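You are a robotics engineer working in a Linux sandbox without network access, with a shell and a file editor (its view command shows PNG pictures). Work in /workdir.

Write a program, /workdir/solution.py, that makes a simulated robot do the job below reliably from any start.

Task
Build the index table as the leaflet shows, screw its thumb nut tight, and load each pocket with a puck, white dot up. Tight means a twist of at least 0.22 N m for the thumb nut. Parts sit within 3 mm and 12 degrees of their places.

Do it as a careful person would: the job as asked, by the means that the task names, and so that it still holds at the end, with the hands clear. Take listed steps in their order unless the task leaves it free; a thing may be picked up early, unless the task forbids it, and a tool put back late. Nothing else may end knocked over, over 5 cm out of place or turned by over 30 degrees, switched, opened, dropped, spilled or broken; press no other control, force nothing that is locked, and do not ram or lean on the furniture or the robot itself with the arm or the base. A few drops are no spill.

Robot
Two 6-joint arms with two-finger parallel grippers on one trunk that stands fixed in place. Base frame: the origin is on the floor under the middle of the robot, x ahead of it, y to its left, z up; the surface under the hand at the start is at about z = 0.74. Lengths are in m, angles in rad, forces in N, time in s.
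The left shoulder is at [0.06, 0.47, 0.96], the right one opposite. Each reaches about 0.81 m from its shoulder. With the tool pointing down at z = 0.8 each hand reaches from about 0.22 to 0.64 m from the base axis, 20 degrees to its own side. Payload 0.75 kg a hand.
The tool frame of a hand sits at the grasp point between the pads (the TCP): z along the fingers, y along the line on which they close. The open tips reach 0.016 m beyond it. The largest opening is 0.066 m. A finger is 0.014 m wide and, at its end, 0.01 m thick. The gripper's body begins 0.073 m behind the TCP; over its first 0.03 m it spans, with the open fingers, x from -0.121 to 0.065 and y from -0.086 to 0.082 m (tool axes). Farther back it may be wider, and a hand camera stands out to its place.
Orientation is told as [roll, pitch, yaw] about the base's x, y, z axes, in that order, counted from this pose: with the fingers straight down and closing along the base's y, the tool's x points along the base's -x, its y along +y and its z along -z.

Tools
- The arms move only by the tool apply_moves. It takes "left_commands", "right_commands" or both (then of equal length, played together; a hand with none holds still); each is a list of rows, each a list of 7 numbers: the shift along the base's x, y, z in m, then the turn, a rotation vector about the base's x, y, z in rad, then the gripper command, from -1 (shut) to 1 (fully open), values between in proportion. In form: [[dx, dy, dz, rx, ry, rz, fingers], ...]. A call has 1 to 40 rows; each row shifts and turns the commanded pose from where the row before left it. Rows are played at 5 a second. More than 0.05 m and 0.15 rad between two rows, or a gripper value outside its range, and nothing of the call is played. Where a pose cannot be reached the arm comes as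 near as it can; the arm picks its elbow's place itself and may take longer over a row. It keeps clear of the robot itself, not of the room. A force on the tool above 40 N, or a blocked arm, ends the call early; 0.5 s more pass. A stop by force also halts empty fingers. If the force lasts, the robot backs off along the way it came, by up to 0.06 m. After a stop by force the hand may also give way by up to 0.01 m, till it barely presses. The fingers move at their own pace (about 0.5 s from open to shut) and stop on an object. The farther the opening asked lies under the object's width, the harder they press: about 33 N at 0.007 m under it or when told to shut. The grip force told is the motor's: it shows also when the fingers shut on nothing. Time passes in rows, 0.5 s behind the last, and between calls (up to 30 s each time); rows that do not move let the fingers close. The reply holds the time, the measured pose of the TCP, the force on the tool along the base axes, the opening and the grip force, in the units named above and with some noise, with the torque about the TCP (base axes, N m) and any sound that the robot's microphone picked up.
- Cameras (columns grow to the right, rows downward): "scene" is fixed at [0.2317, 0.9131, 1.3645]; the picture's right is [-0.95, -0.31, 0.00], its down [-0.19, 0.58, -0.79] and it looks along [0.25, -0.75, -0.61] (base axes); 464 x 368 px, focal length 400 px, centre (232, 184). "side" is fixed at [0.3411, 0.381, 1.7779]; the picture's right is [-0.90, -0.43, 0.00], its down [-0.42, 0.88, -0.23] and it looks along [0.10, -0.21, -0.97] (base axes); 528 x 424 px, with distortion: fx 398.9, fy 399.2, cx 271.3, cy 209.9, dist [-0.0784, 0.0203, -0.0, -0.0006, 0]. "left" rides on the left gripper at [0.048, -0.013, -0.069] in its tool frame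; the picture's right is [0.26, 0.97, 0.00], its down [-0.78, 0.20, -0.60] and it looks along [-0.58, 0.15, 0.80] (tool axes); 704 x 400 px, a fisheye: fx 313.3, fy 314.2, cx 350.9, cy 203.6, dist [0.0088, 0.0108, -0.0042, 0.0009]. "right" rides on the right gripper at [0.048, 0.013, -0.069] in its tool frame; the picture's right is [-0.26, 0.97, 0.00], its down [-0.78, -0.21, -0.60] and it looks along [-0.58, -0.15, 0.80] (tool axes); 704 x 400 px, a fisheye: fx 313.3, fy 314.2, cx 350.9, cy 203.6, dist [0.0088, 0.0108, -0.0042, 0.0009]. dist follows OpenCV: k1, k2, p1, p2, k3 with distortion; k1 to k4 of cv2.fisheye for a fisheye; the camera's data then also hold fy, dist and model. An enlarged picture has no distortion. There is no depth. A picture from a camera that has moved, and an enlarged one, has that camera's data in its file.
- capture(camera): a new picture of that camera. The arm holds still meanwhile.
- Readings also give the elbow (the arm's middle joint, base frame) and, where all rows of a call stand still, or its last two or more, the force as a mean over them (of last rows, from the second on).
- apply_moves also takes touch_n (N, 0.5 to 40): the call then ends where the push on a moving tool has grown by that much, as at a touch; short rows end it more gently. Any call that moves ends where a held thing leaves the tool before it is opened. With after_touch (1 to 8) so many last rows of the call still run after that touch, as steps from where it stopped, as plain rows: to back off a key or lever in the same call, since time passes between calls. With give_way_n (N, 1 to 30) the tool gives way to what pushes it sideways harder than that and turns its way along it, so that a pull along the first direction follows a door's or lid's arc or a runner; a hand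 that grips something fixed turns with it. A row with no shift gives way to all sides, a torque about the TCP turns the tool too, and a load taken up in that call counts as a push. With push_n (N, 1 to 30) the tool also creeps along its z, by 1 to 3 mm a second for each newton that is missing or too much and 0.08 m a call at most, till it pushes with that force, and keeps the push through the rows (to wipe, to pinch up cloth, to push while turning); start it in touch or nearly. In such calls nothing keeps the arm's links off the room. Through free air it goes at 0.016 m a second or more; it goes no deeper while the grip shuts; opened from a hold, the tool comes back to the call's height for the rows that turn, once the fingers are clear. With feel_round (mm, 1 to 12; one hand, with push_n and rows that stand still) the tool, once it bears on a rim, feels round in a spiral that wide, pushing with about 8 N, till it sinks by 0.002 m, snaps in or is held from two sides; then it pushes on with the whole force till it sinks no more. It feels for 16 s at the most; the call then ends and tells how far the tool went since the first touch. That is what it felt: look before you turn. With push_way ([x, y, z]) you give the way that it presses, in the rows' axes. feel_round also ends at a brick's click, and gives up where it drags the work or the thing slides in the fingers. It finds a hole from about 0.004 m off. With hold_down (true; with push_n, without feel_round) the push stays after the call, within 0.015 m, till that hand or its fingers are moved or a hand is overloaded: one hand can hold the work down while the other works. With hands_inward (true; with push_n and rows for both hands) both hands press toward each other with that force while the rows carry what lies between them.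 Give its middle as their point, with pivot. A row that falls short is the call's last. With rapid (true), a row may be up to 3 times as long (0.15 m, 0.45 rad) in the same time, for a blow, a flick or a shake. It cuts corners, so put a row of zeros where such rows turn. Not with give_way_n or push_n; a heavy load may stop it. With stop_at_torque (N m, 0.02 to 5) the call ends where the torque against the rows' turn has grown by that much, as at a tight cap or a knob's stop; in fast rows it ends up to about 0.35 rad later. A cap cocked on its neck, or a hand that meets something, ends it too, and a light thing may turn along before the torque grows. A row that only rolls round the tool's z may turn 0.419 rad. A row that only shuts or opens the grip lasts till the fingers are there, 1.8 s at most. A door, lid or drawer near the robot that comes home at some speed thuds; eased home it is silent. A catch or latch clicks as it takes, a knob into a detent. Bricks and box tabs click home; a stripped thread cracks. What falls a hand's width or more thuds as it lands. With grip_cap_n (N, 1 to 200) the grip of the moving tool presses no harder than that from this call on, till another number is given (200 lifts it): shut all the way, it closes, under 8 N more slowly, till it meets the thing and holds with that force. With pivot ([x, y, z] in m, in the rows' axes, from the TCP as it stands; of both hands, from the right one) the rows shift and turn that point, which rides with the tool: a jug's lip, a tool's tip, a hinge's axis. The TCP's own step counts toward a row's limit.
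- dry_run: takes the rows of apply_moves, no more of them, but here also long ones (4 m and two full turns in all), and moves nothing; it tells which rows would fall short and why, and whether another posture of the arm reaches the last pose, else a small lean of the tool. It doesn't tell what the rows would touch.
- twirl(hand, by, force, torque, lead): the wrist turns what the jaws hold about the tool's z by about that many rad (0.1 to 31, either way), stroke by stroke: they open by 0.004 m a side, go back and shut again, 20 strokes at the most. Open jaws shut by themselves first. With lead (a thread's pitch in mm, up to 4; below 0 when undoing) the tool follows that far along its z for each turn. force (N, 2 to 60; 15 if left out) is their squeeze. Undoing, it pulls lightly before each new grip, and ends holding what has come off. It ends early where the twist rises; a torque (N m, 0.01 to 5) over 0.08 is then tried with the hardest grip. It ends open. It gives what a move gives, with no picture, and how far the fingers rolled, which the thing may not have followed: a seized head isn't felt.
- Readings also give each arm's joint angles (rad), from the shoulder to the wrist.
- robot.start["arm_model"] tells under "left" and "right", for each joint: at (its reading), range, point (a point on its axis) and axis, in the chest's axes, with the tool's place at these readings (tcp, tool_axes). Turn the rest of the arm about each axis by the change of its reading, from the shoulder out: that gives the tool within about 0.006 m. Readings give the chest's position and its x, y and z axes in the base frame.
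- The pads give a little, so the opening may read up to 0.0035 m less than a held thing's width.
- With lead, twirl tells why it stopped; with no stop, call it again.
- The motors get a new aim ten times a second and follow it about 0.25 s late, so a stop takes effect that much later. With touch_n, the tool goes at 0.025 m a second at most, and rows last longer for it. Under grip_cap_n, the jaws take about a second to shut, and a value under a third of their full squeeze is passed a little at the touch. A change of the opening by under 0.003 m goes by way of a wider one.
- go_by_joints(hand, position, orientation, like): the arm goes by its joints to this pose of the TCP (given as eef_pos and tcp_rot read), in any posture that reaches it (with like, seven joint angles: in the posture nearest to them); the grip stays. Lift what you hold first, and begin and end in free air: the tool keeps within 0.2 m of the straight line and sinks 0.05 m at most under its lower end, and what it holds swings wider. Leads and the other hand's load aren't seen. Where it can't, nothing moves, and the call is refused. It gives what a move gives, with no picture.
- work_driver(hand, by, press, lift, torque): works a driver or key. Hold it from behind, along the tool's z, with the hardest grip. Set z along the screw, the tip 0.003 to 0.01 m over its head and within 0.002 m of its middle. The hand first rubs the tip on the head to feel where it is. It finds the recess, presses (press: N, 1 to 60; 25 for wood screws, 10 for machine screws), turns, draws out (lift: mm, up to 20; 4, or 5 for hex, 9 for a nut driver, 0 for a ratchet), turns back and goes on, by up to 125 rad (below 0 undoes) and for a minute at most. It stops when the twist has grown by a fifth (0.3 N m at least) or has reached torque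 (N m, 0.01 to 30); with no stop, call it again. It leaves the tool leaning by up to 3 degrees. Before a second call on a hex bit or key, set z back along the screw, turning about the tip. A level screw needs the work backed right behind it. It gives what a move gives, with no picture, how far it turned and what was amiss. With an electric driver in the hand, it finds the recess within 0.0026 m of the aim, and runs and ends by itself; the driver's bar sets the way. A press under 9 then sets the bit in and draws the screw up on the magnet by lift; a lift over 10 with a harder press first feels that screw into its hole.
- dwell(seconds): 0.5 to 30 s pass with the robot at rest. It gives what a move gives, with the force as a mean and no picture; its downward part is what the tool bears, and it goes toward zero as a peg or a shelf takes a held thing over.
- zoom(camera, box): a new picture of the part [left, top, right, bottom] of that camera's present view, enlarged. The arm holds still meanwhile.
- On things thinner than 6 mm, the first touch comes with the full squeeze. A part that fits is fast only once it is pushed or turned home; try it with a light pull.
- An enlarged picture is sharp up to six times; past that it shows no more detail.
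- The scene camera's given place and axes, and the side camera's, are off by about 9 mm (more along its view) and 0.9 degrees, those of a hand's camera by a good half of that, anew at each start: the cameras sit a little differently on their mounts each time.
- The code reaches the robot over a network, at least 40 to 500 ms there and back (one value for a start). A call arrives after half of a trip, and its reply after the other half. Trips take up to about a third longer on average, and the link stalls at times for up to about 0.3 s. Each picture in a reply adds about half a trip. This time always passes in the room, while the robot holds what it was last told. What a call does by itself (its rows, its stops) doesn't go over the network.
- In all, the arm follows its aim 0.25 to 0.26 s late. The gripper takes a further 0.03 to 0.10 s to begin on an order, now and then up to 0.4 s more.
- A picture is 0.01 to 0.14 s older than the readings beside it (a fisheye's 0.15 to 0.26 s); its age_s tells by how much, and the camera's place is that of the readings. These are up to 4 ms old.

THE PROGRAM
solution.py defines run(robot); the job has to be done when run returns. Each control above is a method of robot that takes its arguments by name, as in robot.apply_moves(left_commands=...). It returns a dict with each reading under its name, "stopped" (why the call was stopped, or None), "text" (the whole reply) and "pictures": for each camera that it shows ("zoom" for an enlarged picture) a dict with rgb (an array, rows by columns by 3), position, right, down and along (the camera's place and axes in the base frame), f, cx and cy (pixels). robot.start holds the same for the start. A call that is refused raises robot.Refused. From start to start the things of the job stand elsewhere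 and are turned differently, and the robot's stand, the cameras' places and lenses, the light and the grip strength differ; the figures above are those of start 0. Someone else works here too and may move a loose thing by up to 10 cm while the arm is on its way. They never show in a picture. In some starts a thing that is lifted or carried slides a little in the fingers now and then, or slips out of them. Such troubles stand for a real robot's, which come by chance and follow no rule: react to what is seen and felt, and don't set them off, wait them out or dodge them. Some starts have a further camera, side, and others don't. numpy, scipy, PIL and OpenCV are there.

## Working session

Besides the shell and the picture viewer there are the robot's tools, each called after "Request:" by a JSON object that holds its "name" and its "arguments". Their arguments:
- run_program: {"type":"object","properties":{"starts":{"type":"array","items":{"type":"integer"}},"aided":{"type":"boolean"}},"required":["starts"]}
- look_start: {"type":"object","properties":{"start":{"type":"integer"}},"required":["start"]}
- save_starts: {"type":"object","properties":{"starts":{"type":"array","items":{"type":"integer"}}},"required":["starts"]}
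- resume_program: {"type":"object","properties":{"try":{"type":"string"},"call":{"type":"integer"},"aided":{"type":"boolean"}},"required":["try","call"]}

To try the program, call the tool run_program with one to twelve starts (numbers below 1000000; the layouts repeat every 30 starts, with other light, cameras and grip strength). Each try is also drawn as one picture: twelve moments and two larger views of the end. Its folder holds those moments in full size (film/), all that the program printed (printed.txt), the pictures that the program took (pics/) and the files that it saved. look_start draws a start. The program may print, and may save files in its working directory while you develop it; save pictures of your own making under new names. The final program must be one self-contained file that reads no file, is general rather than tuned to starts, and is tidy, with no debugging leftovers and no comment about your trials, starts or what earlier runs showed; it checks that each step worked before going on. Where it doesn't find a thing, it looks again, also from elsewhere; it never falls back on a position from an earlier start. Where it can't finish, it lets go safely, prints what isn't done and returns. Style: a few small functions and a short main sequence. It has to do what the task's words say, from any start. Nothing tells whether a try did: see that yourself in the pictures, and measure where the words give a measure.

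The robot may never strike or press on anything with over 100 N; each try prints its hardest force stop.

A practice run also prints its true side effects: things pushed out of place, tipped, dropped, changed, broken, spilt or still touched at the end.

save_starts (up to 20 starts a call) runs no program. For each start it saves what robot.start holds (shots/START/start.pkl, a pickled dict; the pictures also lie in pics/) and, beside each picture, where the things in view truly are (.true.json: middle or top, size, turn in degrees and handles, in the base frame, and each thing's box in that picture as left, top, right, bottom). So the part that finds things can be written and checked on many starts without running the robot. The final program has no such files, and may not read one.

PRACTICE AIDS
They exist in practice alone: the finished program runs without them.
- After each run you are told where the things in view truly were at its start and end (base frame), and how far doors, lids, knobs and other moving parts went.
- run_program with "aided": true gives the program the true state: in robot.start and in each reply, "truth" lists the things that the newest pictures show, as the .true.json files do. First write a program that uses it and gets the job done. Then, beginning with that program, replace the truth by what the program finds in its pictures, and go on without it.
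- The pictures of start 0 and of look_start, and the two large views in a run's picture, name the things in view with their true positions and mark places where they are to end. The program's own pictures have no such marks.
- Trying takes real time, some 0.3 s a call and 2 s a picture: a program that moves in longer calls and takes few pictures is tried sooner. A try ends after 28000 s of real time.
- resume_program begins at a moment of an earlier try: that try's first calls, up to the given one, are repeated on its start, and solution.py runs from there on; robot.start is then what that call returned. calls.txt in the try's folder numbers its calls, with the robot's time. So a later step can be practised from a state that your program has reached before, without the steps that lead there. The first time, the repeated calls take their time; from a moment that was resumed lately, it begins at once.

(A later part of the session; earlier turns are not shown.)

```bash
cd /workdir; cat src/d_models.py src/e_arm.py
```

```text
# ---------------------------------------------------------------- the things of the job
# The base's frame lies on the table under the housing, with x toward the motor's shaft.
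# A part's frame lies in the middle of its underside.

SCREWS = [(x, y) for x in (-0.063, 0.093) for y in (-0.058, 0.073)]
MARKS = Shape([box(-0.03, 0.06, -0.065, -0.047, 0.012, step=0.003),
               *[ring(0.00215, 0.0147, centre=screw, count=16) for screw in SCREWS]])
BASE = Shape([MARKS.edges, box(-0.075, 0.105, -0.07, 0.085, 0.0115, step=0.008), rings((17.8, 35.5), (23.5, 36.2))],
             [(0, 0, 0.0237, 0.012, 0.035)])
POCKET = 0.0557 * np.sqrt([0.5, 0.5])


def finger_shape(gap):
    lines = [((-0.0018, 0, 0.0151), (0.008, 0, 0.0151)), ((-0.0018, 0, 0.0151), (-0.0145, 0.0035, -0.02)),
             ((0.008, 0.002, 0.0151), (0.0121, 0.0107, -0.005))]
    edges = []
    for line, side in itertools.product(lines, (-1, 1)):
        a, b = np.add(line, [0, gap / 2, 0]) * [1, side, 1]
        edges += [[*point, *unit(b - a), 0, 0, -1] for point in np.linspace(a, b, 22)[1:-1]]
    return Shape(edges)


def crank_shape():
    body = arc(0.0259, start=0.77, end=TURN - 0.77)
    hollow = arc(0.0361, (0.05, 0), np.pi + 0.52, np.pi - 0.52, 16)
    arm = np.vstack([path([(0.024, -0.0091), (0.0355, -0.0075)])[:-1], arc(0.0075, (0.0355, 0), -1.57, 1.57, 12),
                     path([(0.0355, 0.0075), (0.024, 0.0091)])[1:]])
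    hole = np.vstack([arc(0.0052, start=0.9, end=TURN - 0.9, count=16), path([(0.0032, -0.003), (0.0032, 0.003)], 0.001)])
    return Shape([curve(body, 0.014), curve(body, 0.0003, OUTSIDE), curve(hollow, 0.014), curve(arm, 0.0053),
                  ring(0.0029, 0.0133, centre=(0.0355, 0), count=14), rings((10.2, 27.5)), curve(hole, 0.0275)],
                 [(0, 0, 0.0102, 0.014, 0.0275)], [(-0.004, 0, 0.018, 0, 0.014)])


def cross_shape():
    slot = [path([(0.0355, -0.0032), (0.015, -0.0032)]), path([(0.015, 0.0032), (0.0355, 0.0032)])]
    tips = [arc(0.0356, start=a, end=a + 0.155, count=3) for a in (0.09, -0.245)]
    hollow = arc(0.0266, (0.0354, 0.0354), -1.6, -3.11, 20)
    quarter = [curve(line, 0.008) for line in (*slot, *tips, hollow)] + [curve(hollow, 0.0003, OUTSIDE)]
    return Shape([fourfold(*quarter), rings((12.6, 21.8)), box(-0.0063, 0.0063, -0.0063, 0.0063, 0.0218)],
                 [(0, 0, 0.0126, 0.008, 0.0218)])


def spindle_shape():
    corner = [riser(0.006, 0.006, 0.028, 0.0915, seen, 0.003) for seen in ((1, 0, 0), (0, 1, 0))]
    flat = [curve(path([(half, -half), (half, half)], 0.0015), z, seen)
            for half, z, seen in ((0.006, 0.028, OUTSIDE), (0.006, 0.0915, (1, 0.6)), (0.0045, 0.094, OUTSIDE))]
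    turned = rings((7.5, 1, OUTSIDE), (10.5, 24.3, OUTSIDE), (10.4, 28), (4, 109.5, (1, 1.3)), (3, 111))
    return Shape([fourfold(*corner, *flat), turned],
                 [(0, 0, 0.0039, 0.094, 0.1095), (0, 0, 0.0105, 0.024, 0.028), (0, 0, 0.0075, 0.001, 0.024)],
                 [(0, 0, 0.006, 0.028, 0.0915)])


def turned_shape(radius, height, *profile):
    return Shape([rings(*profile)], [(0, 0, radius, 0, height)])


@dataclass(eq=False)
class Kind:
    """A kind of part. Its bulk is a few upright cylinders (x, radius, height); the last one is gripped."""
    name: str
    shape: Shape
    colour: str
    face: tuple          # inner and outer radius and height of a ring that shows the colour
    bulk: list
    tips: float          # how far over the underside the fingertips end
    period: float = 0    # the turn after which it looks the same; 0 if round
    count: int = 1

    def __post_init__(self):
        self.radius = max(x + radius for x, radius, _ in self.bulk)
        self.width, self.height = 2 * self.bulk[-1][1], self.bulk[-1][2]


BEARING = Kind('ball bearing', turned_shape(0.0175, 0.0103, (14.2, 10.8), (10.2, 10.7), (8.3, 11), (7.6, 10),
                                            (17.5, 10.3, BEVEL), (17.5, 0.6, OUTSIDE)),
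               'red', (0.0112, 0.0132, 0.0107), [(0, 0.0175, 0.011)], 0.0045)
SPINDLE = Kind('spindle', spindle_shape(), None, None, [(0, 0.0105, 0.028), (0, 0.006, 0.111)], 0.07, TURN / 4)
CRANK = Kind('drive crank', crank_shape(), 'green', (0.007, 0.016, 0.02),
             [(0, 0.026, 0.014), (0.0355, 0.0075, 0.0135), (0, 0.0102, 0.0275)], 0.0165, TURN)
CROSS = Kind('geneva cross', cross_shape(), 'yellow', (0.01, 0.02, 0.015),
             [(0, 0.0356, 0.008), (0, 0.0126, 0.022)], 0.011, TURN / 4)
SLEEVE = Kind('spacer sleeve', turned_shape(0.014, 0.0155, (9.8, 16), (8.8, 15), (13.5, 16), (14, 15.5, BEVEL),
                                            (14, 0.5, OUTSIDE)),
              'black', (0.0105, 0.013, 0.016), [(0, 0.014, 0.016)], 0.004)
DISC = Kind('index disc', Shape([rings((83.5, 12), (83.5, 0.3, OUTSIDE), (18.1, 28)),
                                 fourfold(ring(0.02, 0.012, centre=POCKET, count=32)),
                                 box(-0.0063, 0.0063, -0.0063, 0.0063, 0.028)], [(0, 0, 0.018, 0.012, 0.028)]),
            'red', (0.04, 0.08, 0.012), [(0, 0.0835, 0.012), (0, 0.018, 0.028)], 0.015, TURN / 4)
WASHER = Kind('clamp washer', turned_shape(0.017, 0.0075, (5.3, 8), (4.3, 7), (16.5, 8), (17, 7.5, BEVEL), (17, 0.5, OUTSIDE)),
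              'blue', (0.007, 0.015, 0.008), [(0, 0.017, 0.008)], 0.0015)
NUT = Kind('thumb nut', Shape([rings((4.3, 19.3), (5, 20), (17.5, 20))], [(0, 0, 0.0178, 0.008, 0.019)]),
           'black', (0.006, 0.016, 0.02), [(0, 0.018, 0.02)], 0.005)
PUCK = Kind('work puck', turned_shape(0.019, 0.018, (9, 19.1), (18, 19), (19, 18, BEVEL), (19, 1, OUTSIDE)),
            'black', (0.0105, 0.017, 0.019), [(0, 0.019, 0.019)], 0.009, count=4)
KINDS = (BEARING, SPINDLE, CRANK, CROSS, SLEEVE, DISC, WASHER, NUT, PUCK)
SOCKET_FLOOR, NUT_ON_THREAD, NUT_SEATED = 0.008, 0.1268, 0.119
BOARD = Kind('peg board', Shape([box(-0.167, 0.032, -0.035, 0.035, 0.007, step=0.005), rings((13.6, 27), (13.6, 7, OUTSIDE)),
                                 placed(pose(SOCKET_FLOOR * UP), SPINDLE.shape.edges)],
                                [(0, 0, 0.0136, 0.007, 0.027)], [(0, 0, 0.006, 0.027, 0.1)]), None, None, [(0, 0, 0)], 0)


@dataclass(eq=False)
class Thing:
    kind: Kind
    frame: np.ndarray
    fitted: bool = False


# ---------------------------------------------------------------- the arms

OPEN = 0.066
STIFFNESS = np.array([40, 100, 110, 30, 55, 11])


class Arm:
    """One arm, moved in true poses: its calibration and the give and friction of its joints are allowed for."""

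    def __init__(self, robot, side):
        sign = 1 if side == 'left' else -1
        axes = [[0.2562 * sign, -0.7765, -0.5755], [0.9666, 0.206 * sign, 0.1525 * sign], [-0.001, -0.5955, 0.8034]]
        self.robot, self.side, self.sign = robot, side, sign
        self.shoulder = np.array([0.06, 0.47 * sign, 0.96])
        self.given_mount = pose([0.0477, -0.0122 * sign, -0.0698], Rotation.from_matrix(axes).as_matrix())
        self.mount, self.offsets = self.given_mount, np.zeros(6)
        self.trim, self.opening = np.zeros(6), OPEN
        self.lens = robot.start['pictures'][side]
        self.read(robot.start)
        self.aim = self.joints + self.lag(self.joints)

    def read(self, reply):
        axes = Rotation.from_euler('xyz', reply[self.side + '_tcp_rot']).as_matrix() @ np.diag([-1, 1, -1])
        self.joints = backward(self.shoulder, pose(reply[self.side + '_eef_pos'], axes))
        self.gap, self.reply = reply[self.side + '_finger_gap'], reply

    def tool(self):
        return forward(self.shoulder, self.joints + self.offsets)

    def push(self):
        """The upward force on the tool, with the joints' friction in it."""
        return self.reply[self.side + '_contact_force'][2]

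    def twist(self):
        """The torque of the roll joint, told as a clockwise torque about the upright."""
        along = forward(self.shoulder, self.joints)[:3, 2]
        return np.dot(self.reply[self.side + '_wrist_torque'], along) / along[2]

    def bearing_to(self, point):
        return np.arctan2(point[1] - self.shoulder[1], point[0] - self.shoulder[0])

    def reaches(self, tool, limit=0.588):
        if length(wrist_of(tool) - self.shoulder) > limit:
            return False
        q = backward(self.shoulder, tool)
        return (q > LOWEST).all() and (q < HIGHEST).all()

    def lifted(self, tool, height):
        """The tool raised to at least that height; drawn in and unbent where it would be out of reach."""
        tool = raised(tool, max(0, height - tool[2, 3]))
        wrist = wrist_of(tool) - self.shoulder
        excess = length(wrist[:2]) - np.sqrt(max(0.595 ** 2 - wrist[2] ** 2, 0))
        tool = pose(np.r_[-max(excess, 0) * unit(wrist[:2]), 0]) @ tool
        return forward(self.shoulder, np.clip(backward(self.shoulder, tool), LOWEST + 0.02, HIGHEST - 0.02))

    def lag(self, q, way=0):
        """How far the command must lie ahead of each joint, against weight and, on its way, against friction."""
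        reach = UPPER_ARM * np.sin(q[1] + CROOK) + FOREARM * np.sin(q[1] + q[2]) - 0.26
        weight = np.array([0, -0.0105 - 0.048 * reach, -0.011, 0, 0, 0])
        friction = np.array([0.0035, 0.006 + 0.02 * reach, 0.005, 0.001, 0.001, 0.003])
        return weight + friction * way + self.trim

    def play(self, aims, **options):
        """Sends joint aims as rows."""
        rows, last = [], self.aim
        for aim in aims:
            step = difference(forward(self.shoulder, aim), forward(self.shoulder, last))
            count = int(max(length(step[:3]) / 0.047, length(step[3:]) / 0.14)) + 1
            tools = [forward(self.shoulder, q) for q in np.linspace(last, aim, count + 1)]
            rows += [[*difference(b, a).tolist(), 2 * self.opening / OPEN - 1] for a, b in zip(tools, tools[1:])]
            last = aim
        self.aim = last
        for first in range(0, len(rows), 40):
            self.read(self.robot.apply_moves(**{self.side + '_commands': rows[first:first + 40]}, **options))
            if self.reply['stopped']:
                self.trim = np.zeros(6)
                self.aim = self.joints + self.lag(self.joints)
                raise Stopped(f"the {self.side} arm was stopped: {self.reply['stopped']}")

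    def drive(self, goals, touching=False, force=0.0, rest=True, **options):
        """Moves through joint angles, pressing down with a force. In free air, what the lag model missed is allowed for."""
        if not touching:
            self.trim += self.aim - self.joints - self.lag(self.joints)
        aims, last, way = [], self.joints, 0
        for q in goals + goals[-1:] * 2 * rest:
            way = np.clip(way + (q - last) / 0.002, -1, 1)
            push = -force * jacobian(self.shoulder, q, forward(self.shoulder, q)[:3, 3])[2] / STIFFNESS
            aims.append(q + self.lag(q, way) + push)
            last = q
        self.play(aims + [last + self.lag(last) + push] * rest, **options)

    def dip(self, depth, touching):
        """Lowers the tool by the shoulder alone."""
        step = np.array([0, depth / length(self.tool()[:2, 3] - self.shoulder[:2]), 0, 0, 0, 0])
        self.drive([self.joints + share * step for share in (0.3, 0.6, 0.85, 1)], touching)

    def skid(self, spot):
        """The heading in which a spot of the tool skids when a dip presses it on something."""
        slopes = jacobian(self.shoulder, self.joints, apply(self.tool(), spot))[:3]
        give = slopes @ (slopes[2] / STIFFNESS)
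        x, y, _ = give / give[2] - slopes[:, 1] / slopes[2, 1]
        return np.arctan2(y, x)

    def rub(self):
        """Takes the fingertips round a small spiral and back by the wrist alone, and rolls them to and fro."""
        self.play([self.aim + np.sin(t / 4) * np.array([0, 0, 0, 0.014 * np.cos(t), 0.012 * np.sin(t), 0.06 * np.sin(1.5 * t)])
                   for t in np.linspace(0, 2 * TURN, 19)[1:]])

    def relax(self):
        """Takes the strain out of the arm, so that it stays where it is when it lets go."""
        self.play([self.joints + self.lag(self.joints)])

    def line(self, start, end, pace=0.03):
        """Tool poses on a straight line, with a gentle start and end."""
        ends = []
        for tool in (start, end):
            waist = self.bearing_to(wrist_of(tool))
            azimuth = waist + wrap(yaw_of(tool @ pitch(np.pi)) - waist)
            ends.append(np.r_[tool[:3, 3], rotvec(tool @ inverse(facing(azimuth, 0))), azimuth])
        step = ends[1] - ends[0]
        times = np.linspace(0, np.pi, int(max(length(step[:3]) / pace, length(step[3:]) / 0.085)) + 2)[1:]
        return [pose(v[:3], swung(v[3:6], v[6])) for v in ends[0] + np.outer(0.5 - 0.5 * np.cos(times), step)]

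    def route(self, corners, pace=0.03):
        corners = [self.tool(), *corners]
        return [tool for a, b in zip(corners, corners[1:]) for tool in self.line(a, b, pace)]

    def joints_for(self, tool):
        return backward(self.shoulder, tool) - self.offsets

    def move(self, *corners, pace=0.03, touching=False, force=0.0, **options):
        self.drive([self.joints_for(tool) for tool in self.route(corners, pace)], touching, force, **options)

    def error_at(self, goal, spot):
        """How far a spot of the tool is from its place at the goal, and how the joints move it."""
        return (difference(goal @ pose(spot), self.tool() @ pose(spot)),
                jacobian(self.shoulder, self.joints + self.offsets, apply(self.tool(), spot)))

    def correction(self, goal, spot, slack, movers, upward):
        """Joint steps toward the goal. Big joints that are within their slack stay, and the movers make up for them."""
        error, slopes = self.error_at(goal, spot)
        step, weights = self.joints_for(goal) - self.joints, np.array([1, 1, upward, 0.03, 0.03, 0.05])
        step[:3] *= abs(step[:3]) > slack
        step[movers] += np.linalg.lstsq(slopes[:, movers] * weights[:, None], (error - slopes @ step) * weights, rcond=None)[0]
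        return step

    def settle(self, goal, across, height, spot=(0, 0, 0.012)):
        """Corrects the pose until a spot of the tool is in its place; returns what is left."""
        for ease in np.linspace(1, 1.7, 10):
            error, _ = self.error_at(goal, spot)
            if length(error[:2]) < across * ease and abs(error[2]) < height * ease and length(error[3:]) < 0.014 * ease:
                break
            slack = np.array([0.003, 0.001, 0.005] if abs(error[2]) > height * ease else [0.004, 0.006, 0.008]) * ease
            step = self.correction(goal, spot, slack, [3, 4, 5], 0.05)
            self.drive([self.joints + step / 2, self.joints + step])
        return error

    def line_up(self, goal, spot, height, across):
        """Sets the arm at a height over the goal, so that a dip takes a spot of the tool there."""
        for ease in np.linspace(1, 1.7, 10):
            error, slopes = self.error_at(goal, spot)
            left, spare = error - slopes[:, 1] * error[2] / slopes[2, 1], -error[2] - height
            if length(left[:2]) < across * ease and length(left[3:]) < 0.014 * ease and -0.002 < spare < 0.004:
                break
            step = self.correction(goal, spot, np.array([0.004, 0, 0.008]) * ease, [1, 3, 4, 5], 1)
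            step[1] += height / slopes[2, 1]
            step[1] *= not -0.003 < step[1] < 0.006
            self.drive([self.joints + step / 2, self.joints + step])
        note('  lined up', left * 1e3, round(spare * 1e3, 1))

    def grip(self, opening, **options):
        self.opening = opening
        self.play([self.aim] * 2, **options)

    def picture(self, take, **options):
        """A view taken while the arm is at rest."""
        for _ in range(4):
            view = View(self, take(), **options)
            moved = length(difference(view.tool(), self.tool())[:3])
            self.joints = view.joints
            if moved < 0.0008:
                break
        return view

    def capture(self):
        return self.picture(lambda: self.robot.capture(camera=self.side)['pictures'][self.side])

    def zoom(self, point, radius, **options):
        """An enlarged view of a ball round a point."""
        seen = apply(inverse(self.tool() @ self.mount), point)
        half = np.clip(self.lens['f'] * np.arctan(radius / length(seen)), 60, 200)
        middle = np.clip(project(self.lens, seen), half, np.array(self.lens['rgb'].shape[1::-1]) - half)
        region = [int(v) for v in (*(middle - half), *(middle + half))]
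        return self.picture(lambda: self.robot.zoom(camera=self.side, box=region)['pictures']['zoom'], **options)

    def view_pose(self, point, distance, sway=(0, 0), turn=0.0):
        """A pose that points at a point from a distance, leaning outward only as far as the reach asks."""
        bearing = self.bearing_to(point)
        for outward in sorted(np.arange(-0.6, 1.3, 0.03), key=abs):
            swing = apply(spin(bearing), [sway[1], -sway[0] - outward, 0])
            tool = pose(point, swung(swing, bearing + turn)) @ pose(-distance * UP)
            if self.reaches(tool, 0.575) and self.reaches(raised(tool, 0.03)):
                return tool
        return None
```

```bash
cd /workdir; cat src/f_finding.py src/g_calib.py src/h_cell.py
```

```text
# ---------------------------------------------------------------- finding things

HUES = dict(red=(5, 22), yellow=(45, 18), green=(130, 40), blue=(205, 30))
CELL = 0.0015
SPOT_HEIGHT = 0.012


def balanced(view):
    """The picture in shares of the table's own colour, or of a grey as bright as most of the picture."""
    rgb = cv2.GaussianBlur(view.rgb.astype(np.float32), (0, 0), 0.7) + 1
    grey = rgb[(view.free > 0) & (np.ptp(rgb, axis=2) < 0.3 * rgb.max(2)) & (rgb.max(2) > 85)]
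    table = np.median(grey, 0) if len(grey) > 500 else np.full(3, 170, np.float32)
    return rgb / table / max(1, 0.85 * float(np.percentile(rgb.max(2)[view.free > 0], 60) / table.max()))


def shows(colours, name):
    """How clearly balanced colours are the named one, from 0 to 1."""
    hue, saturation, value = np.moveaxis(cv2.cvtColor(colours.astype(np.float32), cv2.COLOR_RGB2HSV), -1, 0)
    if name == 'black':
        return np.clip((0.72 - value) / 0.2, 0, 1) * np.clip((0.55 - saturation) / 0.15, 0, 1)
    if name == 'grey':
        return np.clip((0.93 - value) / 0.15, 0, 1) * (value > 0.4) * (saturation < 0.2)
    middle, width = HUES[name]
    return (abs(wrap(hue - middle, 360)) < width) * np.clip((saturation - 0.1) / 0.2, 0, 1) * (value > 0.25)


class Plan:
    """A view laid flat on a level plane over the table, within bounds (x0, x1, y0, y1)."""

    def __init__(self, view, bounds, height):
        grid = np.meshgrid(np.arange(*bounds[:2], CELL), np.arange(*bounds[2:], CELL), [TABLE + height], indexing='ij')
        self.points, camera = np.concatenate(grid, 2), view.camera()
        pixels = view.project(apply(inverse(camera), self.points))
        self.colours = view.sample(balanced(view), pixels)
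        steep = unit(camera[:3, 3] - self.points)[..., 2] > 0.55
        self.known = (view.sample(cv2.erode(view.free, np.ones((5, 5))), pixels) * steep).astype(np.float32)

    def blobs(self, colour, inside, around):
        """How much more the colour shows within one mask than within another, at every point."""
        strength = (shows(self.colours, colour) * self.known).astype(np.float32)
        sums = [[cv2.filter2D(image, -1, (mask / mask.sum()).astype(np.float32), borderType=cv2.BORDER_CONSTANT)
                 for image in (strength, self.known)] for mask in (inside, around)]
        (within, known), (outside, known_outside) = sums
        return (within / (known + 0.01) - 1.7 * outside / (known_outside + 0.01)) * (known > 0.65) * (known_outside > 0.45)

    def peaks(self, score, least, spacing=0.03):
        tops = (score == cv2.dilate(score, np.ones((int(spacing / CELL) | 1,) * 2))) & (score > least)
        peaks = []
        for strength, point in sorted(zip(score[tops], self.points[tops]), key=lambda peak: -peak[0]):
            if all(length(point - other) > spacing / 2 for _, other in peaks):
                peaks.append((strength, point))
        return peaks

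    def spots(self, colour, radius, least):
        reach = np.arange(-int(radius / CELL) - 9, int(radius / CELL) + 10) * CELL
        distance = np.hypot(*np.meshgrid(reach, reach))
        return self.peaks(self.blobs(colour, distance < radius, abs(distance - radius - 0.009) < 0.004), least, 1.7 * radius)

    def boards(self):
        """Scores and likely middles of the peg board; the best first."""
        reach = np.arange(-80, 81) * CELL
        points, found = np.stack(np.meshgrid(reach, reach, [0], indexing='ij'), -1)[:, :, 0], []
        for yaw in np.radians(np.arange(-180, 0, 7.5)):
            beyond = (abs(apply(spin(-yaw), points)[..., :2]) - (0.1, 0.035)).max(2)
            found += self.peaks(self.blobs('grey', beyond < 0, abs(beyond - 0.01) < 0.006), 0.2, 0.1)[:1]
        return sorted(found, key=lambda board: -board[0])


def colour_match(view, kind, frame):
    """The share of the part's face that has the right colour; only a puck has a white middle."""
    if kind.colour is None:
        return 1.0
    inner, outer, z = kind.face
    colours, seen = balanced(view), inverse(view.camera()) @ frame
    face = view.project(apply(seen, np.vstack([ring(r, z)[:, :3] for r in np.linspace(inner, outer, 3)])))[None]
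    free = view.sample(view.free, face) > 0
    share = shows(view.sample(colours, face), kind.colour)[free].mean() if free.any() else 0
    if kind.colour == 'black':
        dot = view.sample(colours, view.project(apply(seen, ring(0.007, z)[:, :3]))[None])
        share *= (np.mean(dot.mean(2) > 0.8) > 0.6) == (kind is PUCK)
    return share


def share_in_sight(view, kind, frame):
    """The share of the part's edges that neither the fingers nor the picture's border hide."""
    seen = inverse(view.camera()) @ frame
    return len(view.outline(kind.shape, seen)[0]) / len(kind.shape.seen_from(inverse(seen)[:3, 3]))


def fit_part(view, kind, guesses, reach, spread):
    """The best (frame, match) for a part near the guesses."""
    camera, fits = view.camera(), [(guesses[0], 0)]
    for frame in slide(view, kind.shape, [inverse(camera) @ guess for guess in guesses], reach)[:3]:
        frame = camera @ frame
        prior = min(guesses, key=lambda guess: length(difference(guess, frame)[2:] * [10, 1, 1, 1]))
        sight = frame[:3, 3] - camera[:3, 3]
        frame = pose(frame[:3, 3] + sight * (prior[2, 3] - frame[2, 3]) / min(sight[2], -0.02), prior)
        frame, match, _ = refine([(view, camera)], kind.shape, frame, frame, spread)
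        doubt = min(1, colour_match(view, kind, frame) / 0.4) * min(1, share_in_sight(view, kind, frame) / 0.7)
        fits.append((frame, match * doubt))
    return max(fits, key=lambda fit: fit[1])


def identify(view, kinds, point):
    """Which of the kinds stands near the point, and how: (kind, frame, match)."""
    fits = []
    for kind in kinds:
        yaws = np.arange(0, kind.period or 0.1, 0.13)
        guesses = [upright(*(point + z * UP), yaw) for yaw in yaws for z in (-SPOT_HEIGHT, 0.002)]
        fits.append((kind, *fit_part(view, kind, guesses, 0.02, [0.01, 0.01, 0.006, 0.01, 0.01, 0.2])))
    return max(fits, key=lambda fit: fit[2])


def fit_tilted(view, kind, frame):
    """The best (frame, match) for a part that may lean on something."""
    swings = [apply(spin(angle), [tilt, 0, 0]) for tilt in (0.2, 0.45) for angle in np.arange(8) * TURN / 8]
    level = upright(*frame[:2, 3], TABLE + 0.005 if frame[2, 3] < TABLE + 0.05 else frame[2, 3], yaw_of(frame))
    guesses = [nudged(level, np.r_[0, 0, 0, swing]) @ spin(yaw) for swing in [np.zeros(3), *swings]
               for yaw in ((-0.1, 0, 0.1) if kind.period else (0,))]
    return fit_part(view, kind, guesses, 0.012, [0.01, 0.01, 0.008, 0.15, 0.15, 0.2])


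# ---------------------------------------------------------------- calibration

# Distance, outward and sideways lean, and turn of the hand for the views of the base.
CALIBRATION_VIEWS = [(0.24, 0, 0, 0), (0.2, 0.1, 0.3, 0.5), (0.2, 0.1, -0.3, -0.5), (0.16, 0.55, 0, 0),
                     (0.17, 0, 0, 1.2), (0.13, 0, 0, 0), (0.17, 0, 0, -1.2), (0.32, 0.3, 0, 0),
                     (0.22, 0.3, 0.35, -0.4), (0.22, 0.3, -0.35, 0.4), (0.26, 0, 0, 0.8), (0.26, 0, 0, -0.8)]


def best_fit(view, shape, guesses, reach, spread, tries=4, masked=True):
    """The best fit (frame in the camera's frame, match, information) from several guesses."""
    fits = [refine([(view, np.eye(4))], shape, frame, frame, spread, masked=masked)
            for frame in slide(view, shape, guesses, reach)[:tries]]
    return max(fits, key=lambda fit: fit[1], default=(guesses[0], 0, np.zeros((6, 6))))


def whitener(information, floor):
    return np.linalg.cholesky(np.linalg.inv(np.linalg.inv(information + np.eye(6)) + np.diag(np.square(floor)))).T


def see_fingers(view):
    """The tool's frame as the camera sees it, from the edges of the open fingers."""
    given = inverse(view.arm.given_mount)
    guesses = [pose(given[:3, 3] * scale, given) for scale in np.arange(0.88, 1.13, 0.02)]
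    shape, spread = finger_shape(view.gap), [0.01] * 3 + [0.006] * 3
    fits = [refine([(view, np.eye(4))], shape, frame, pose(frame[:3, 3], given), spread, (10, 6, 4, 3, 2, 1.5), False)
            for frame in slide(view, shape, guesses, 0.014)[:6]]
    return max(fits, key=lambda fit: fit[1])


def see_base(view, base, reach):
    """The base's frame as the camera sees it, if it is within reach of where it is thought to be."""
    guess = inverse(view.camera()) @ base
    spans = np.linspace(-1, 1, 5) * min(reach / 0.03, 1)
    guesses = [pose(guess[:3, 3] * (1 + 0.08 * a), guess @ spin(0.1 * b)) for a in spans for b in spans]
    spread = [0.02] * 3 + [0.06] * 3
    frame, match, _ = best_fit(view, BASE, guesses, reach, spread)
    frame, marks_match, information = refine([(view, np.eye(4))], MARKS, frame, frame, spread, (3, 2, 1.5, 1))
    return frame, min(match, marks_match), information


def adjust(arms, base, sightings):
    """Fits joint offsets, camera mounts and the base's place to (view, frame, information, is_base) sightings."""
    weights = [whitener(information, [2e-4, 2e-4, 4e-4] + [0.002 if is_base else 0.02] * 3)
               for _, _, information, is_base in sightings]
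    spread = np.tile([0.02] * 3 + [0.04] * 3 + [0.005] * 3 + [0.007] * 3, len(arms))

    def errors(x):
        for arm, part in zip(arms, x[3:].reshape(-1, 12)):
            arm.offsets, arm.mount = part[:6], nudged(arm.given_mount, part[6:])
        place = upright(x[0], x[1], TABLE, x[2])
        seen = [inverse(view.camera()) @ place if is_base else inverse(view.arm.mount) for view, _, _, is_base in sightings]
        return np.concatenate([x[3:] / spread] + [weight @ difference(frame, sighting[1])
                                                  for weight, frame, sighting in zip(weights, seen, sightings)])

    start = np.concatenate([base[:2, 3], [yaw_of(base)]]
                           + [np.r_[arm.offsets, difference(arm.mount, arm.given_mount)] for arm in arms])
    x = least_squares(errors, start, loss='soft_l1', f_scale=2.5, x_scale=1e-3, max_nfev=25).x
    misfits = length(errors(x)[len(spread):].reshape(-1, 6))
    return upright(x[0], x[1], TABLE, x[2]), misfits


def spot_base(cell):
    """Finds the base roughly by its blue housing, and returns the first sighting of it."""
    arm = cell.arms[0]
    for y, x in itertools.product((0.17, 0.32, 0.02), (0.5, 0.42, 0.58)):
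        arm.move(arm.view_pose((x, y, TABLE), 0.3))
        for _, point in Plan(arm.capture(), (0.3, 0.75, -0.2, 0.5), 0.03).spots('blue', 0.024, 0.3)[:3]:
            view = arm.zoom(point, 0.14)
            frame, match, information = see_base(view, upright(*point[:2], TABLE, -TURN / 4), 0.03)
            if match > 0.55:
                found = view.camera() @ frame
                return upright(*found[:2, 3], TABLE, yaw_of(found)), (view, frame, information, True)
    raise Trouble('the base was not found')


def calibrate(cell):
    """Measures each camera against its fingers, then each arm's joint offsets by looking at the base."""
    sightings = []
    for arm in cell.arms:
        cell.use(arm)
        for y in (0.25, 0.1, 0.35):
            arm.move(arm.view_pose((0.42, y * arm.sign - 0.05 * (arm.sign < 0), TABLE), 0.27))
            view = arm.zoom(apply(arm.tool(), 0.005 * UP), 0.06, with_fingers=True)
            frame, match, information = see_fingers(view)
            if match > 0.8:
                break
        arm.mount = inverse(frame)
        sightings.append((view, frame, information, False))
        if cell.base is None:
            cell.base, sighting = spot_base(cell)
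            sightings.append(sighting)
        seen = 0
        for distance, outward, sideways, turn in CALIBRATION_VIEWS:
            middle = apply(cell.base, (0.015, 0, 0.012))
            if seen >= 8 or not cell.look_from(arm, arm.view_pose(middle, distance, (outward, sideways), turn)):
                continue
            view = arm.zoom(middle, 0.115 if seen > 1 else 0.14)
            frame, match, information = see_base(view, cell.base, 0.012 if seen > 2 else 0.035)
            if match > 0.5:
                seen += 1
                sightings.append((view, frame, information, True))
                cell.base, _ = adjust(cell.arms, cell.base, sightings)
        if seen < 4:
            raise Trouble(f'the {arm.side} arm could not be calibrated')
    for k, (view, _, _, is_base) in enumerate(sightings):
        if is_base:
            guess = inverse(view.camera()) @ cell.base
            frame, _, information = refine([(view, np.eye(4))], MARKS, guess, guess, [0.01] * 3 + [0.02] * 3, (3, 2, 1.5, 1))
            sightings[k] = (view, frame, information, True)
    cell.base, misfits = adjust(cell.arms, cell.base, sightings)
    note('calibrated', misfits.round(1))


# ---------------------------------------------------------------- the work cell

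def column(x, y, radius, top, bottom=0.0):
    """Points on the top and side of an upright cylinder."""
    levels = [(r, top) for r in np.arange(radius, 0, -0.008)] + [(radius, z) for z in np.arange(top, bottom, -0.008)[1:]]
    return np.vstack([np.insert(arc(r, (x, y), count=int(r / 0.0008) + 4)[1:], 2, z, 1) for r, z in levels])


def block(x0, x1, y0, y1, top, step=0.007):
    grid = np.meshgrid(np.arange(x0, x1 + step / 2, step), np.arange(y0, y1 + step / 2, step), [top])
    sides = [box(x0, x1, y0, y1, z, step=step)[:, :3] for z in np.arange(top, 0, -step)]
    return np.vstack([np.stack(grid, -1).reshape(-1, 3), *sides])


def sheet(corner, across, along, step=0.015):
    shares = np.meshgrid(*[np.linspace(0, 1, int(length(side) / step) + 2) for side in (across, along)])
    return np.add(corner, np.stack(shares, -1).reshape(-1, 2) @ [across, along])


MOTOR_BULK = np.vstack([block(0.029, 0.072, -0.022, 0.022, 0.04), column(0.05, 0, 0.005, 0.065, 0.04),
                        apply(pose((0.056, 0.022, 0.026), rotation([-TURN / 4, 0, 0])), column(0, 0, 0.0125, 0.056))])
BASE_BULK = np.vstack([block(-0.075, 0.105, -0.07, 0.085, 0.013), column(0, 0, 0.024, 0.037), MOTOR_BULK])
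PEGS = [(0, 0, 0.027), (-0.0675, 0, 0.022), (-0.135, 0, 0.022)]
BOARD_BULK = np.vstack([block(-0.167, 0.032, -0.035, 0.035, 0.007), *[column(x, y, 0.014, top) for x, y, top in PEGS]])
# Room that is left to the leaflet behind the base and to the binders on its left.
BACKDROP = np.vstack([sheet((-0.25, 0.185, 0), (0.5, 0, 0), (0, 0.16, 0.28)), sheet((-0.49, 0.03, 0), (0, 0.4, 0), (0, 0, 0.33))])
# The ranges in x, y and z of the fingers' rail, the camera, and the wrist with the housing behind it.
HAND_BOXES = np.array([[(-0.036, 0.04), (-0.086, 0.086), (-0.11, -0.07)], [(0, 0.067), (-0.03, 0.03), (-0.09, -0.066)],
                       [(-0.121, 0.045), (-0.04, 0.04), (-0.23, -0.088)]])
HAND_CORNERS = np.vstack([list(itertools.product(*ranges)) for ranges in HAND_BOXES])


def outside(*excesses):
    """How far points lie outside a box, given how far they lie beyond each pair of its faces."""
    return functools.reduce(np.maximum, excesses)


def hand_clearance(tool, gap, points):
    """How far the hand stays from the table and from points; the fingers pass over what is lower than their tips."""
    tips = apply(tool, [(a, b * gap / 2, 0.0151) for a in (-0.002, 0.008) for b in (-1, 1)])[:, 2].min()
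    lowest = apply(tool, HAND_CORNERS)[:, 2].min() - TABLE
    x, y, z = local = tool[:3, :3].T @ points.T - (tool[:3, 3] @ tool[:3, :3])[:, None]
    near = (x > -0.15) & (x < 0.1) & (abs(y) < 0.115)
    behind = local.compress(near & (z < -0.035), 1)
    body = np.maximum(HAND_BOXES[..., :1] - behind, behind - HAND_BOXES[..., 1:]).max(1)
    x, y, z = local.compress(near & (points[:, 2] > tips - 0.0005), 1)
    back, y = 0.0151 - z, abs(y) - gap / 2
    finger = outside(-0.003 - 0.36 * back - x, x - 0.009 - 0.22 * back, -y, y - 0.004 - 0.38 * back, abs(back - 0.045) - 0.045)
    return min(body.min(initial=0.03), finger.min(initial=1) + 0.004, lowest, 1 if tips > TABLE - 0.001 else -1) - 0.004


def part_clearance(kind, frame, points):
    x, y, z = apply(inverse(frame), points).T
    return min(outside(np.hypot(x - a, y) - radius, abs(z - height / 2) - height / 2).min(initial=frame[2, 3] - TABLE)
               for a, radius, height in kind.bulk)


def sight_clearance(eye, point, points):
    """How far the line of sight to a point stays from the points that are higher."""
    offsets = points[points[:, 2] > point[2]] - point
    return np.sqrt(abs((offsets ** 2).sum(1) - (offsets @ unit(eye - point)) ** 2).min(initial=1))


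def bulk_of(kind, frame):
    """Points on a part and on the room under it."""
    under = TABLE - frame[2, 3] if tilt_of(frame) < 0.1 and kind is not PUCK else 0
    return apply(frame, np.vstack([column(x, 0, radius, height, under) for x, radius, height in kind.bulk]))


class Cell:
    """The two arms and what is known of the things on the table. The hold is the held thing's frame in the hand."""

    def __init__(self, robot):
        self.arms = [Arm(robot, 'left'), Arm(robot, 'right')]
        self.base, self.board, self.things = None, None, []
        self.working, self.held, self.hold = None, None, None
        self.mishaps = []

    def all(self, kind, fitted=None):
        return [thing for thing in self.things if thing.kind is kind and fitted in (None, thing.fitted)]

    def obstacles(self, *without):
        fixtures = ((self.base, BASE_BULK), (self.base, BACKDROP), (self.board, BOARD_BULK))
        return np.vstack([np.zeros((0, 3)), *[apply(frame, bulk) for frame, bulk in fixtures if frame is not None],
                          *[bulk_of(thing.kind, thing.frame) for thing in self.things if thing not in without]])

    def use(self, arm):
        """Parks the other arm, so that this one has the table to itself."""
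        if self.working is not arm:
            self.park(self.arms[arm is self.arms[0]])
            self.working = arm

    def park(self, arm):
        self.go(arm, pose((0.27, 0.52 * arm.sign, 1.07), facing(0, 0)))

    def room(self, arm, tool, points):
        """How far the hand and what it holds stay from points."""
        load = part_clearance(self.held.kind, tool @ self.hold, points) if self.held else 1
        return min(hand_clearance(tool, arm.gap, points), load)

    def way_to(self, arm, goal):
        """Corners of a clear way: up, across and down."""
        start, points = arm.tool(), self.obstacles(self.held)
        floor = max(start[2, 3], goal[2, 3], TABLE + (0.1 if self.board is not None else 0.17))
        best, most = None, 0
        for height in (0, *np.arange(floor, floor + 0.17, 0.02)):
            ends = [arm.lifted(tool, height) for tool in (start, goal)]
            tools = arm.line(*ends, pace=0.015)
            if (height or min(start[2, 3], goal[2, 3]) > TABLE + 0.17) and all(arm.reaches(tool, 0.6) for tool in tools):
                room = min(self.room(arm, tool, points) for tool in tools)
                if room > most + 0.001:
                    best, most = [*ends, goal], room
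                if room > 0.02:
                    break
        return best

    def go(self, arm, goal, optional=False):
        corners = self.way_to(arm, goal)
        if corners is None and not optional:
            raise Trouble(f'no clear way for the {arm.side} arm')
        if corners:
            arm.move(*corners)
        return corners is not None

    def look_from(self, arm, tool):
        """Takes an empty hand to a viewpoint and opens it, if there is room."""
        if tool is None or hand_clearance(tool, OPEN, self.obstacles()) < 0.01:
            return False
        self.use(arm)
        if not self.go(arm, tool, optional=True):
            return False
        if arm.opening < OPEN:
            arm.grip(OPEN)
        return True

    def look_at(self, point, distance, turn=0.0):
        """Points the better placed hand at a point and returns its arm, or None if there is no room."""
        arm = min(self.arms, key=lambda a: length(a.shoulder - point) - 0.08 * (a is self.working))
        for farther in (0, 0.04, 0.08, 0.15):
            if self.look_from(arm, arm.view_pose(point, distance + farther, turn=turn)):
                return arm
        return None
```

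```bash
cd /workdir; cat src/i_survey.py src/j_grips.py
```

```text
# ---------------------------------------------------------------- surveying

# Colour, radius and least strength of the spots by which the kinds are found.
SPOTS = [('red', 0.08, 0.4, [DISC]), ('green', 0.026, 0.25, [CRANK]), ('yellow', 0.026, 0.15, [CROSS]),
         ('blue', 0.017, 0.15, [WASHER]), ('red', 0.015, 0.08, [BEARING]), ('black', 0.018, 0.2, [PUCK, NUT, SLEEVE])]
SURE_MATCH, FAIR_MATCH = 0.72, 0.55


def missing(cell):
    return [kind for kind in KINDS if len(cell.all(kind)) < kind.count]


def wanted(cell, kinds, point):
    """Whether a spot may be a missing part, rather than the leaflet, the housing, a peg or a known part of that colour."""
    x, y, _ = apply(inverse(cell.base), point)
    if abs(x) < 0.26 and y > 0.205 or WASHER in kinds and np.hypot(x, y) < 0.035 and point[2] < TABLE + 0.05:
        return False
    if cell.board is not None and SPINDLE not in kinds and length((apply(cell.board, PEGS) - point)[:, :2]).min() < 0.018:
        return False
    known = any(thing.kind in kinds and length(thing.frame[:2, 3] - point[:2]) < thing.kind.radius + 0.008
                for thing in cell.things)
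    return not known and bool(set(kinds) & set(missing(cell)))


def inspect(cell, arm, kinds, point, least):
    """Enlarges a spot and adds the part that is there; returns how well it matches."""
    if kinds == [SPINDLE]:
        return inspect_board(cell, arm, point, least)
    view = arm.zoom(point, max(kind.radius for kind in kinds) + 0.022)
    kind, frame, match = identify(view, kinds, point)
    if 0.2 < match < SURE_MATCH:
        tilted, tilted_match = fit_tilted(view, kind, frame)
        if tilted_match > match + 0.1:
            frame, match = tilted, tilted_match - 0.05
    note('inspect', kind.name, round(match, 2), frame[:3, 3], round(tilt_of(frame), 2))
    if match > least and wanted(cell, [kind], frame[:3, 3]):
        cell.things.append(Thing(kind, frame))
    return match


def inspect_board(cell, arm, point, least):
    """Measures the peg board whose middle is near a point, and adds the spindle in its socket."""
    view = arm.zoom(point + 0.02 * UP, 0.17)
    guesses = [upright(*point[:2], TABLE, yaw) @ pose((0.0675, 0, 0)) for yaw in np.arange(0, TURN, 0.06)]
    frame, match = fit_part(view, BOARD, guesses, 0.025, [0.02, 0.02, 0.001, 0.003, 0.003, 0.1])
    note('board', round(match, 2), frame[:3, 3], yaw_of(frame))
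    if match > least - 0.1:
        cell.board = upright(*frame[:2, 3], TABLE, yaw_of(frame))
        cell.things.append(Thing(SPINDLE, raised(cell.board, SOCKET_FLOOR)))
    return match


def spots_in(cell, view, bounds):
    """For the missing kinds, (kinds, spots) on the table and on the fitted disc; spots behind known things count less."""
    plans, points = [Plan(view, bounds, SPOT_HEIGHT)], cell.obstacles()
    for disc in cell.all(DISC, True):
        x, y, z = disc.frame[:3, 3]
        plans.append(Plan(view, (x - 0.12, x + 0.12, y - 0.12, y + 0.12), z - TABLE + 0.008 + SPOT_HEIGHT))
    if SPINDLE in missing(cell):
        yield [SPINDLE], plans[0].boards()[:2]
    for colour, radius, least, kinds in SPOTS:
        if set(kinds) & set(missing(cell)):
            spots = [(strength * (1 if sight_clearance(view.camera()[:3, 3], point, points) > 0.006 else 0.3), point)
                     for plan in plans for strength, point in plan.spots(colour, radius, least)]
            yield kinds, sorted(spots, key=lambda spot: -spot[0])


def scan(cell, arm, bounds, doubts):
    """Takes a picture and inspects its spots; those that stay in doubt are listed as (match, kinds, point)."""
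    for kinds, spots in spots_in(cell, arm.capture(), bounds):
        failures = 0
        for strength, point in spots:
            tried = sum(others == kinds and length(point - place) < 0.015 for _, others, place in doubts)
            if wanted(cell, kinds, point):
                fresh = tried < 2 and failures < (1 if SPINDLE in kinds else 3)
                match = inspect(cell, arm, kinds, point, SURE_MATCH) if fresh else 0.3 * strength
                failures += fresh and match < SURE_MATCH
                doubts.append((match, kinds, point))


def lookouts(cell, area, turn):
    """A few (arm, tool pose) pairs from which the points of an area are seen."""
    options, unseen, points = [], np.ones(len(area), bool), cell.obstacles()
    for arm in cell.arms:
        view = View(arm, arm.lens)
        clear = cv2.erode(view.beside_fingers(OPEN), np.ones((45, 45)), borderValue=0)
        for reach, bearing, sway in itertools.product((0.3, 0.4, 0.5, 0.58), np.arange(-1.2, 0.9, 0.2), (-0.6, 0, 0.6)):
            point = np.r_[arm.shoulder[:2], TABLE] + apply(spin(bearing * arm.sign), (reach, 0, 0))
            tool = arm.view_pose(point, 0.27, turn=turn + sway) if point[0] > 0.25 else None
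            if tool is not None and hand_clearance(tool, OPEN, points) > 0.02:
                camera = tool @ arm.mount
                seen = view.sample(clear, view.project(apply(inverse(camera), area))[None])[0] > 0
                options.append((arm, tool, seen & (unit(camera[:3, 3] - area)[:, 2] > 0.7)))
    chosen = []
    while True:
        arm, tool, seen = max(options, key=lambda option: (option[2] & unseen).sum())
        if (seen & unseen).sum() < 3:
            return sorted(chosen, key=lambda lookout: lookout[0] is not cell.working)
        chosen.append((arm, tool))
        unseen &= ~seen


def table_points(cell, step):
    """Points on the part of the table where things stand."""
    return sheet((*(cell.base[:2, 3] - (0.23, 0.54)), TABLE), (0.46, 0, 0), (0, 1.0, 0), step)


def survey(cell, near=None, turn=0.0):
    """Looks for the missing parts, round a point or all over the table; then looks closely at doubtful spots."""
    area, doubts, visited = table_points(cell, 0.025), [], []
    bounds = (area[0, 0] - 0.1, area[-1, 0] + 0.05, area[0, 1] - 0.1, area[-1, 1] + 0.1)
    if near is not None:
        area = area[np.argsort(length(area[:, :2] - near[:2]))[:100]]
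    for arm, tool in lookouts(cell, area, turn):
        if missing(cell) and cell.look_from(arm, tool):
            scan(cell, arm, bounds, doubts)
    for _, kinds, point in sorted(doubts, key=lambda doubt: -doubt[0]):
        if wanted(cell, kinds, point) and len(visited) < 8 and all(length(point - other) > 0.015 for other in visited):
            arm = cell.look_at(point, 0.2 if SPINDLE in kinds else 0.12, turn)
            if arm:
                visited.append(point)
                inspect(cell, arm, kinds, point, FAIR_MATCH)


def search(cell):
    """Surveys the table, from other viewpoints each time, while something is missing."""
    for turn in (0, 0.3, -0.3):
        if missing(cell):
            survey(cell, turn=turn)


# ---------------------------------------------------------------- choosing grips

GRIP_POINT = np.array([0.003, 0, 0.011])
LEANS = (-0.3, -0.15, 0, 0.1, 0.2, 0.3, 0.4, 0.5, 0.6, 0.7, 0.78, 0.85, 0.92, 1.0)
AZIMUTHS = np.arange(36) * TURN / 36
PLAY = 0.012
LIFT = 0.035
RELAY_COST = 1.8


@dataclass
class Seat:
    """Where a part goes. Gates are the heights over it at which the part has to find its way in."""
    frame: np.ndarray
    gates: tuple = ()
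    drop: float = 0.0    # the fingers cannot follow the part over this last stretch
    threaded: bool = False

    @property
    def entry(self):
        return max(self.gates, default=0.0)


@dataclass
class Leg:
    """One way of moving a thing: the tool's frame on the thing, and where the thing ends."""
    cost: float
    arm: Arm
    hand: np.ndarray
    seat: Seat


def hand_on(kind, azimuth, lean):
    """The tool's frame in the frame of a part that it grips.

    An upright hand has the nut on its roll axis. A hand that leans far grips higher, to clear what lies under it.
    """
    tool = facing(azimuth, lean) @ pose(-GRIP_POINT * [kind is not NUT or lean != 0, 1, 1])
    tips = kind.tips + (lean > 0.75) * min(0.005, 0.45 * (kind.height - kind.tips))
    return raised(tool, tips - apply(tool, FINGER[:2])[:, 2].min())


def hover(tool, share=1.0):
    """A pose back from a grip, from which the part is seen."""
    return raised(tool @ pose(-0.03 * share * UP), 0.025 * share)


def awkwardness(cell, arm, kind, tool, top, points, rise):
    """The cost of holding a part, whose top is given, from a tool pose and of lifting it; infinite if it cannot be done."""
    if not (arm.reaches(tool) and arm.reaches(raised(tool, rise), 0.594)):
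        return np.inf
    room = 1
    for other in (tool, hover(tool, 0.4), hover(tool), raised(tool, rise / 2)):
        room = min(room, hand_clearance(other, kind.width + PLAY, points))
        if room < -0.005:
            return np.inf
    others = points[(points[:, 2] > top[2]) & (length(points[:, :2] - top[:2]) > 0.012)]
    sight = min(sight_clearance((other @ arm.mount)[:3, 3], top, others) for other in (raised(tool, 0.01), hover(tool)))
    mishaps = sum(who is arm and apart(tool, where) < 0.03 and length(difference(tool, where)[3:]) < 0.5
                  for who, where in cell.mishaps)
    q, stretch = backward(arm.shoulder, tool), length(wrist_of(tool) - arm.shoulder)
    return (1.5 * (np.pi - tilt_of(tool)) + 0.1 * abs(q[5]) + 0.2 * abs(q[3]) + 8 * max(stretch - 0.56, 0)
            + 2 * max(1 - room / 0.012, 0) ** 2 + (room < 0) * (5 - 500 * room) + 2 * max(1 - sight / 0.015, 0) + 1.5 * mishaps)


def grip_costs(cell, kind, frame, points, rise=LIFT):
    """How awkward it is to hold a part at a frame and to lift it from there, by arm, lean and azimuth."""
    frame = raised(frame, max(TABLE - frame[2, 3], 0))
    points, top = points[length(points[:, :2] - frame[:2, 3]) < 0.27], apply(frame, kind.height * UP)
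    costs = np.full((len(cell.arms), len(LEANS), len(AZIMUTHS)), np.inf)
    for (n, lean), (k, azimuth) in itertools.product(enumerate(LEANS), enumerate(AZIMUTHS)):
        off_flats = abs(wrap(azimuth, TURN / 4)) if kind is SPINDLE else 0
        if off_flats < 0.55:
            tool = frame @ hand_on(kind, azimuth, lean)
            costs[:, n, k] = [awkwardness(cell, arm, kind, tool, top, points, rise) + 20 * off_flats for arm in cell.arms]
    return costs


def stroke_costs(costs):
    """From the costs of grips, those of the best clockwise strokes that start with them."""
    worst = np.maximum.accumulate([np.roll(costs, k, axis=2) for k in range(len(AZIMUTHS) - 3)])
    return np.min([worst[k] + 20 / k - 0.6 for k in range(3, len(worst))], 0)


def symmetries(kind):
    """The turns, in azimuth steps, after which a part fits its seat as well."""
    return range(0, len(AZIMUTHS), round(kind.period / AZIMUTHS[1]) or 1)


def best_leg(arms, kind, pick, place, seat, turns):
    total = np.stack([pick + np.roll(place, -turn, axis=2) for turn in turns])
    t, a, n, k = np.unravel_index(total.argmin(), total.shape)
    turned = replace(seat, frame=seat.frame @ spin(AZIMUTHS[turns[t]]))
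    return Leg(total.min(), arms[a], hand_on(kind, AZIMUTHS[k], LEANS[n]), turned)


def free_places(cell, thing, points):
    """Clear places on the table: some that both arms reach, and some near the thing."""
    grid = table_points(cell, 0.015)
    grid = grid[grid[:, 0] > 0.28]
    room = KDTree(points[:, :2]).query(grid[:, :2])[0] - thing.kind.radius
    usable = (room > 0.02) & (length(grid[:, :2] - cell.base[:2, 3]) > 0.18)
    grid, crowding = grid[usable], 3 * np.maximum(0.05 - room[usable], 0)
    spans = np.array([length(grid[:, :2] - arm.shoulder[:2]) for arm in cell.arms])
    near = length(grid[:, :2] - thing.frame[:2, 3]) + 3 * np.maximum(spans.min(0) - 0.54, 0)
    places = []
    for score in (spans.max(0) + crowding, spans.max(0) + crowding, spans.max(0) + crowding, near + crowding):
        fresh = [k for k in np.argsort(score) if all(length(grid[k] - place) > 0.04 for place in places)]
        places += [grid[k] for k in fresh[:1]]
    return [pose(place) for place in places]


def plan_move(cell, thing, seat):
    """The first leg of the handiest way to the seat: straight there, or to a free place for a new grip."""
    arms, kind, points = cell.arms, thing.kind, cell.obstacles(thing)
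    pick = grip_costs(cell, kind, thing.frame, points)
    place = grip_costs(cell, kind, raised(seat.frame, seat.drop), points, seat.entry + 0.012)
    place = (stroke_costs(place) if seat.threaded else place) + 4 * np.square(LEANS)[:, None] * (kind is not SPINDLE)
    best = best_leg(arms, kind, pick, place, seat, symmetries(kind))
    least, relay = best.cost, RELAY_COST * (3 if kind is SPINDLE else 1)
    for frame in free_places(cell, thing, points) if least > relay + place.min() else ():
        between = grip_costs(cell, kind, frame, points)
        for turn in range(len(AZIMUTHS)):
            first = best_leg(arms, kind, pick, between, Seat(frame), [turn])
            second = best_leg(arms, kind, np.roll(between, -turn, axis=2), place, seat, symmetries(kind))
            if first.cost + second.cost + relay < least:
                best, least = first, first.cost + second.cost + relay
    note('plan', kind.name, best.arm.side, 'cost', round(best.cost, 2), round(least, 2), 'lean', round(np.pi - tilt_of(best.hand), 2), best.seat.frame[:3, 3])
    return best if np.isfinite(least) else None


def cheapest(legs):
    return min((leg for leg in legs if np.isfinite(leg.cost)), key=lambda leg: leg.cost, default=None)


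def plan_aside(cell, thing):
    """The handiest leg to any free place."""
    kind, points = thing.kind, cell.obstacles(thing)
    pick = grip_costs(cell, kind, thing.frame, points)
    return cheapest(best_leg(cell.arms, kind, pick, grip_costs(cell, kind, frame, points), Seat(frame), range(len(AZIMUTHS)))
                    for frame in free_places(cell, thing, points))


def plan_rest(cell, arm):
    """The handiest leg that takes the held thing, as it is held, to a free place; the spindle to its socket."""
    kind, points, hand = cell.held.kind, cell.obstacles(cell.held), inverse(cell.hold)
    seats = [Seat(frame) for frame in free_places(cell, cell.held, points)]
    seats += [Seat(raised(cell.board, SOCKET_FLOOR), (0.02,))] * (kind is SPINDLE)
    seats = [replace(seat, frame=seat.frame @ spin(yaw)) for seat in seats for yaw in AZIMUTHS]
    costs = [awkwardness(cell, arm, kind, raised(seat.frame, 0.002) @ hand, apply(seat.frame, kind.height * UP), points, LIFT)
             for seat in seats]
    return cheapest(Leg(cost - len(seat.gates), arm, hand, seat) for cost, seat in zip(costs, seats))


def plan_stroke(cell, nut, seat):
    """The grip from which the nut is best turned."""
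    costs = stroke_costs(grip_costs(cell, NUT, nut.frame, cell.obstacles(nut), 0.01))
    leg = best_leg(cell.arms, NUT, costs, np.zeros_like(costs), seat, [0])
    note('stroke plan', leg.arm.side, round(leg.cost, 2), round(np.pi - tilt_of(leg.hand), 2))
    if not np.isfinite(leg.cost):
        raise Trouble('no hand can turn the nut')
    return leg
```

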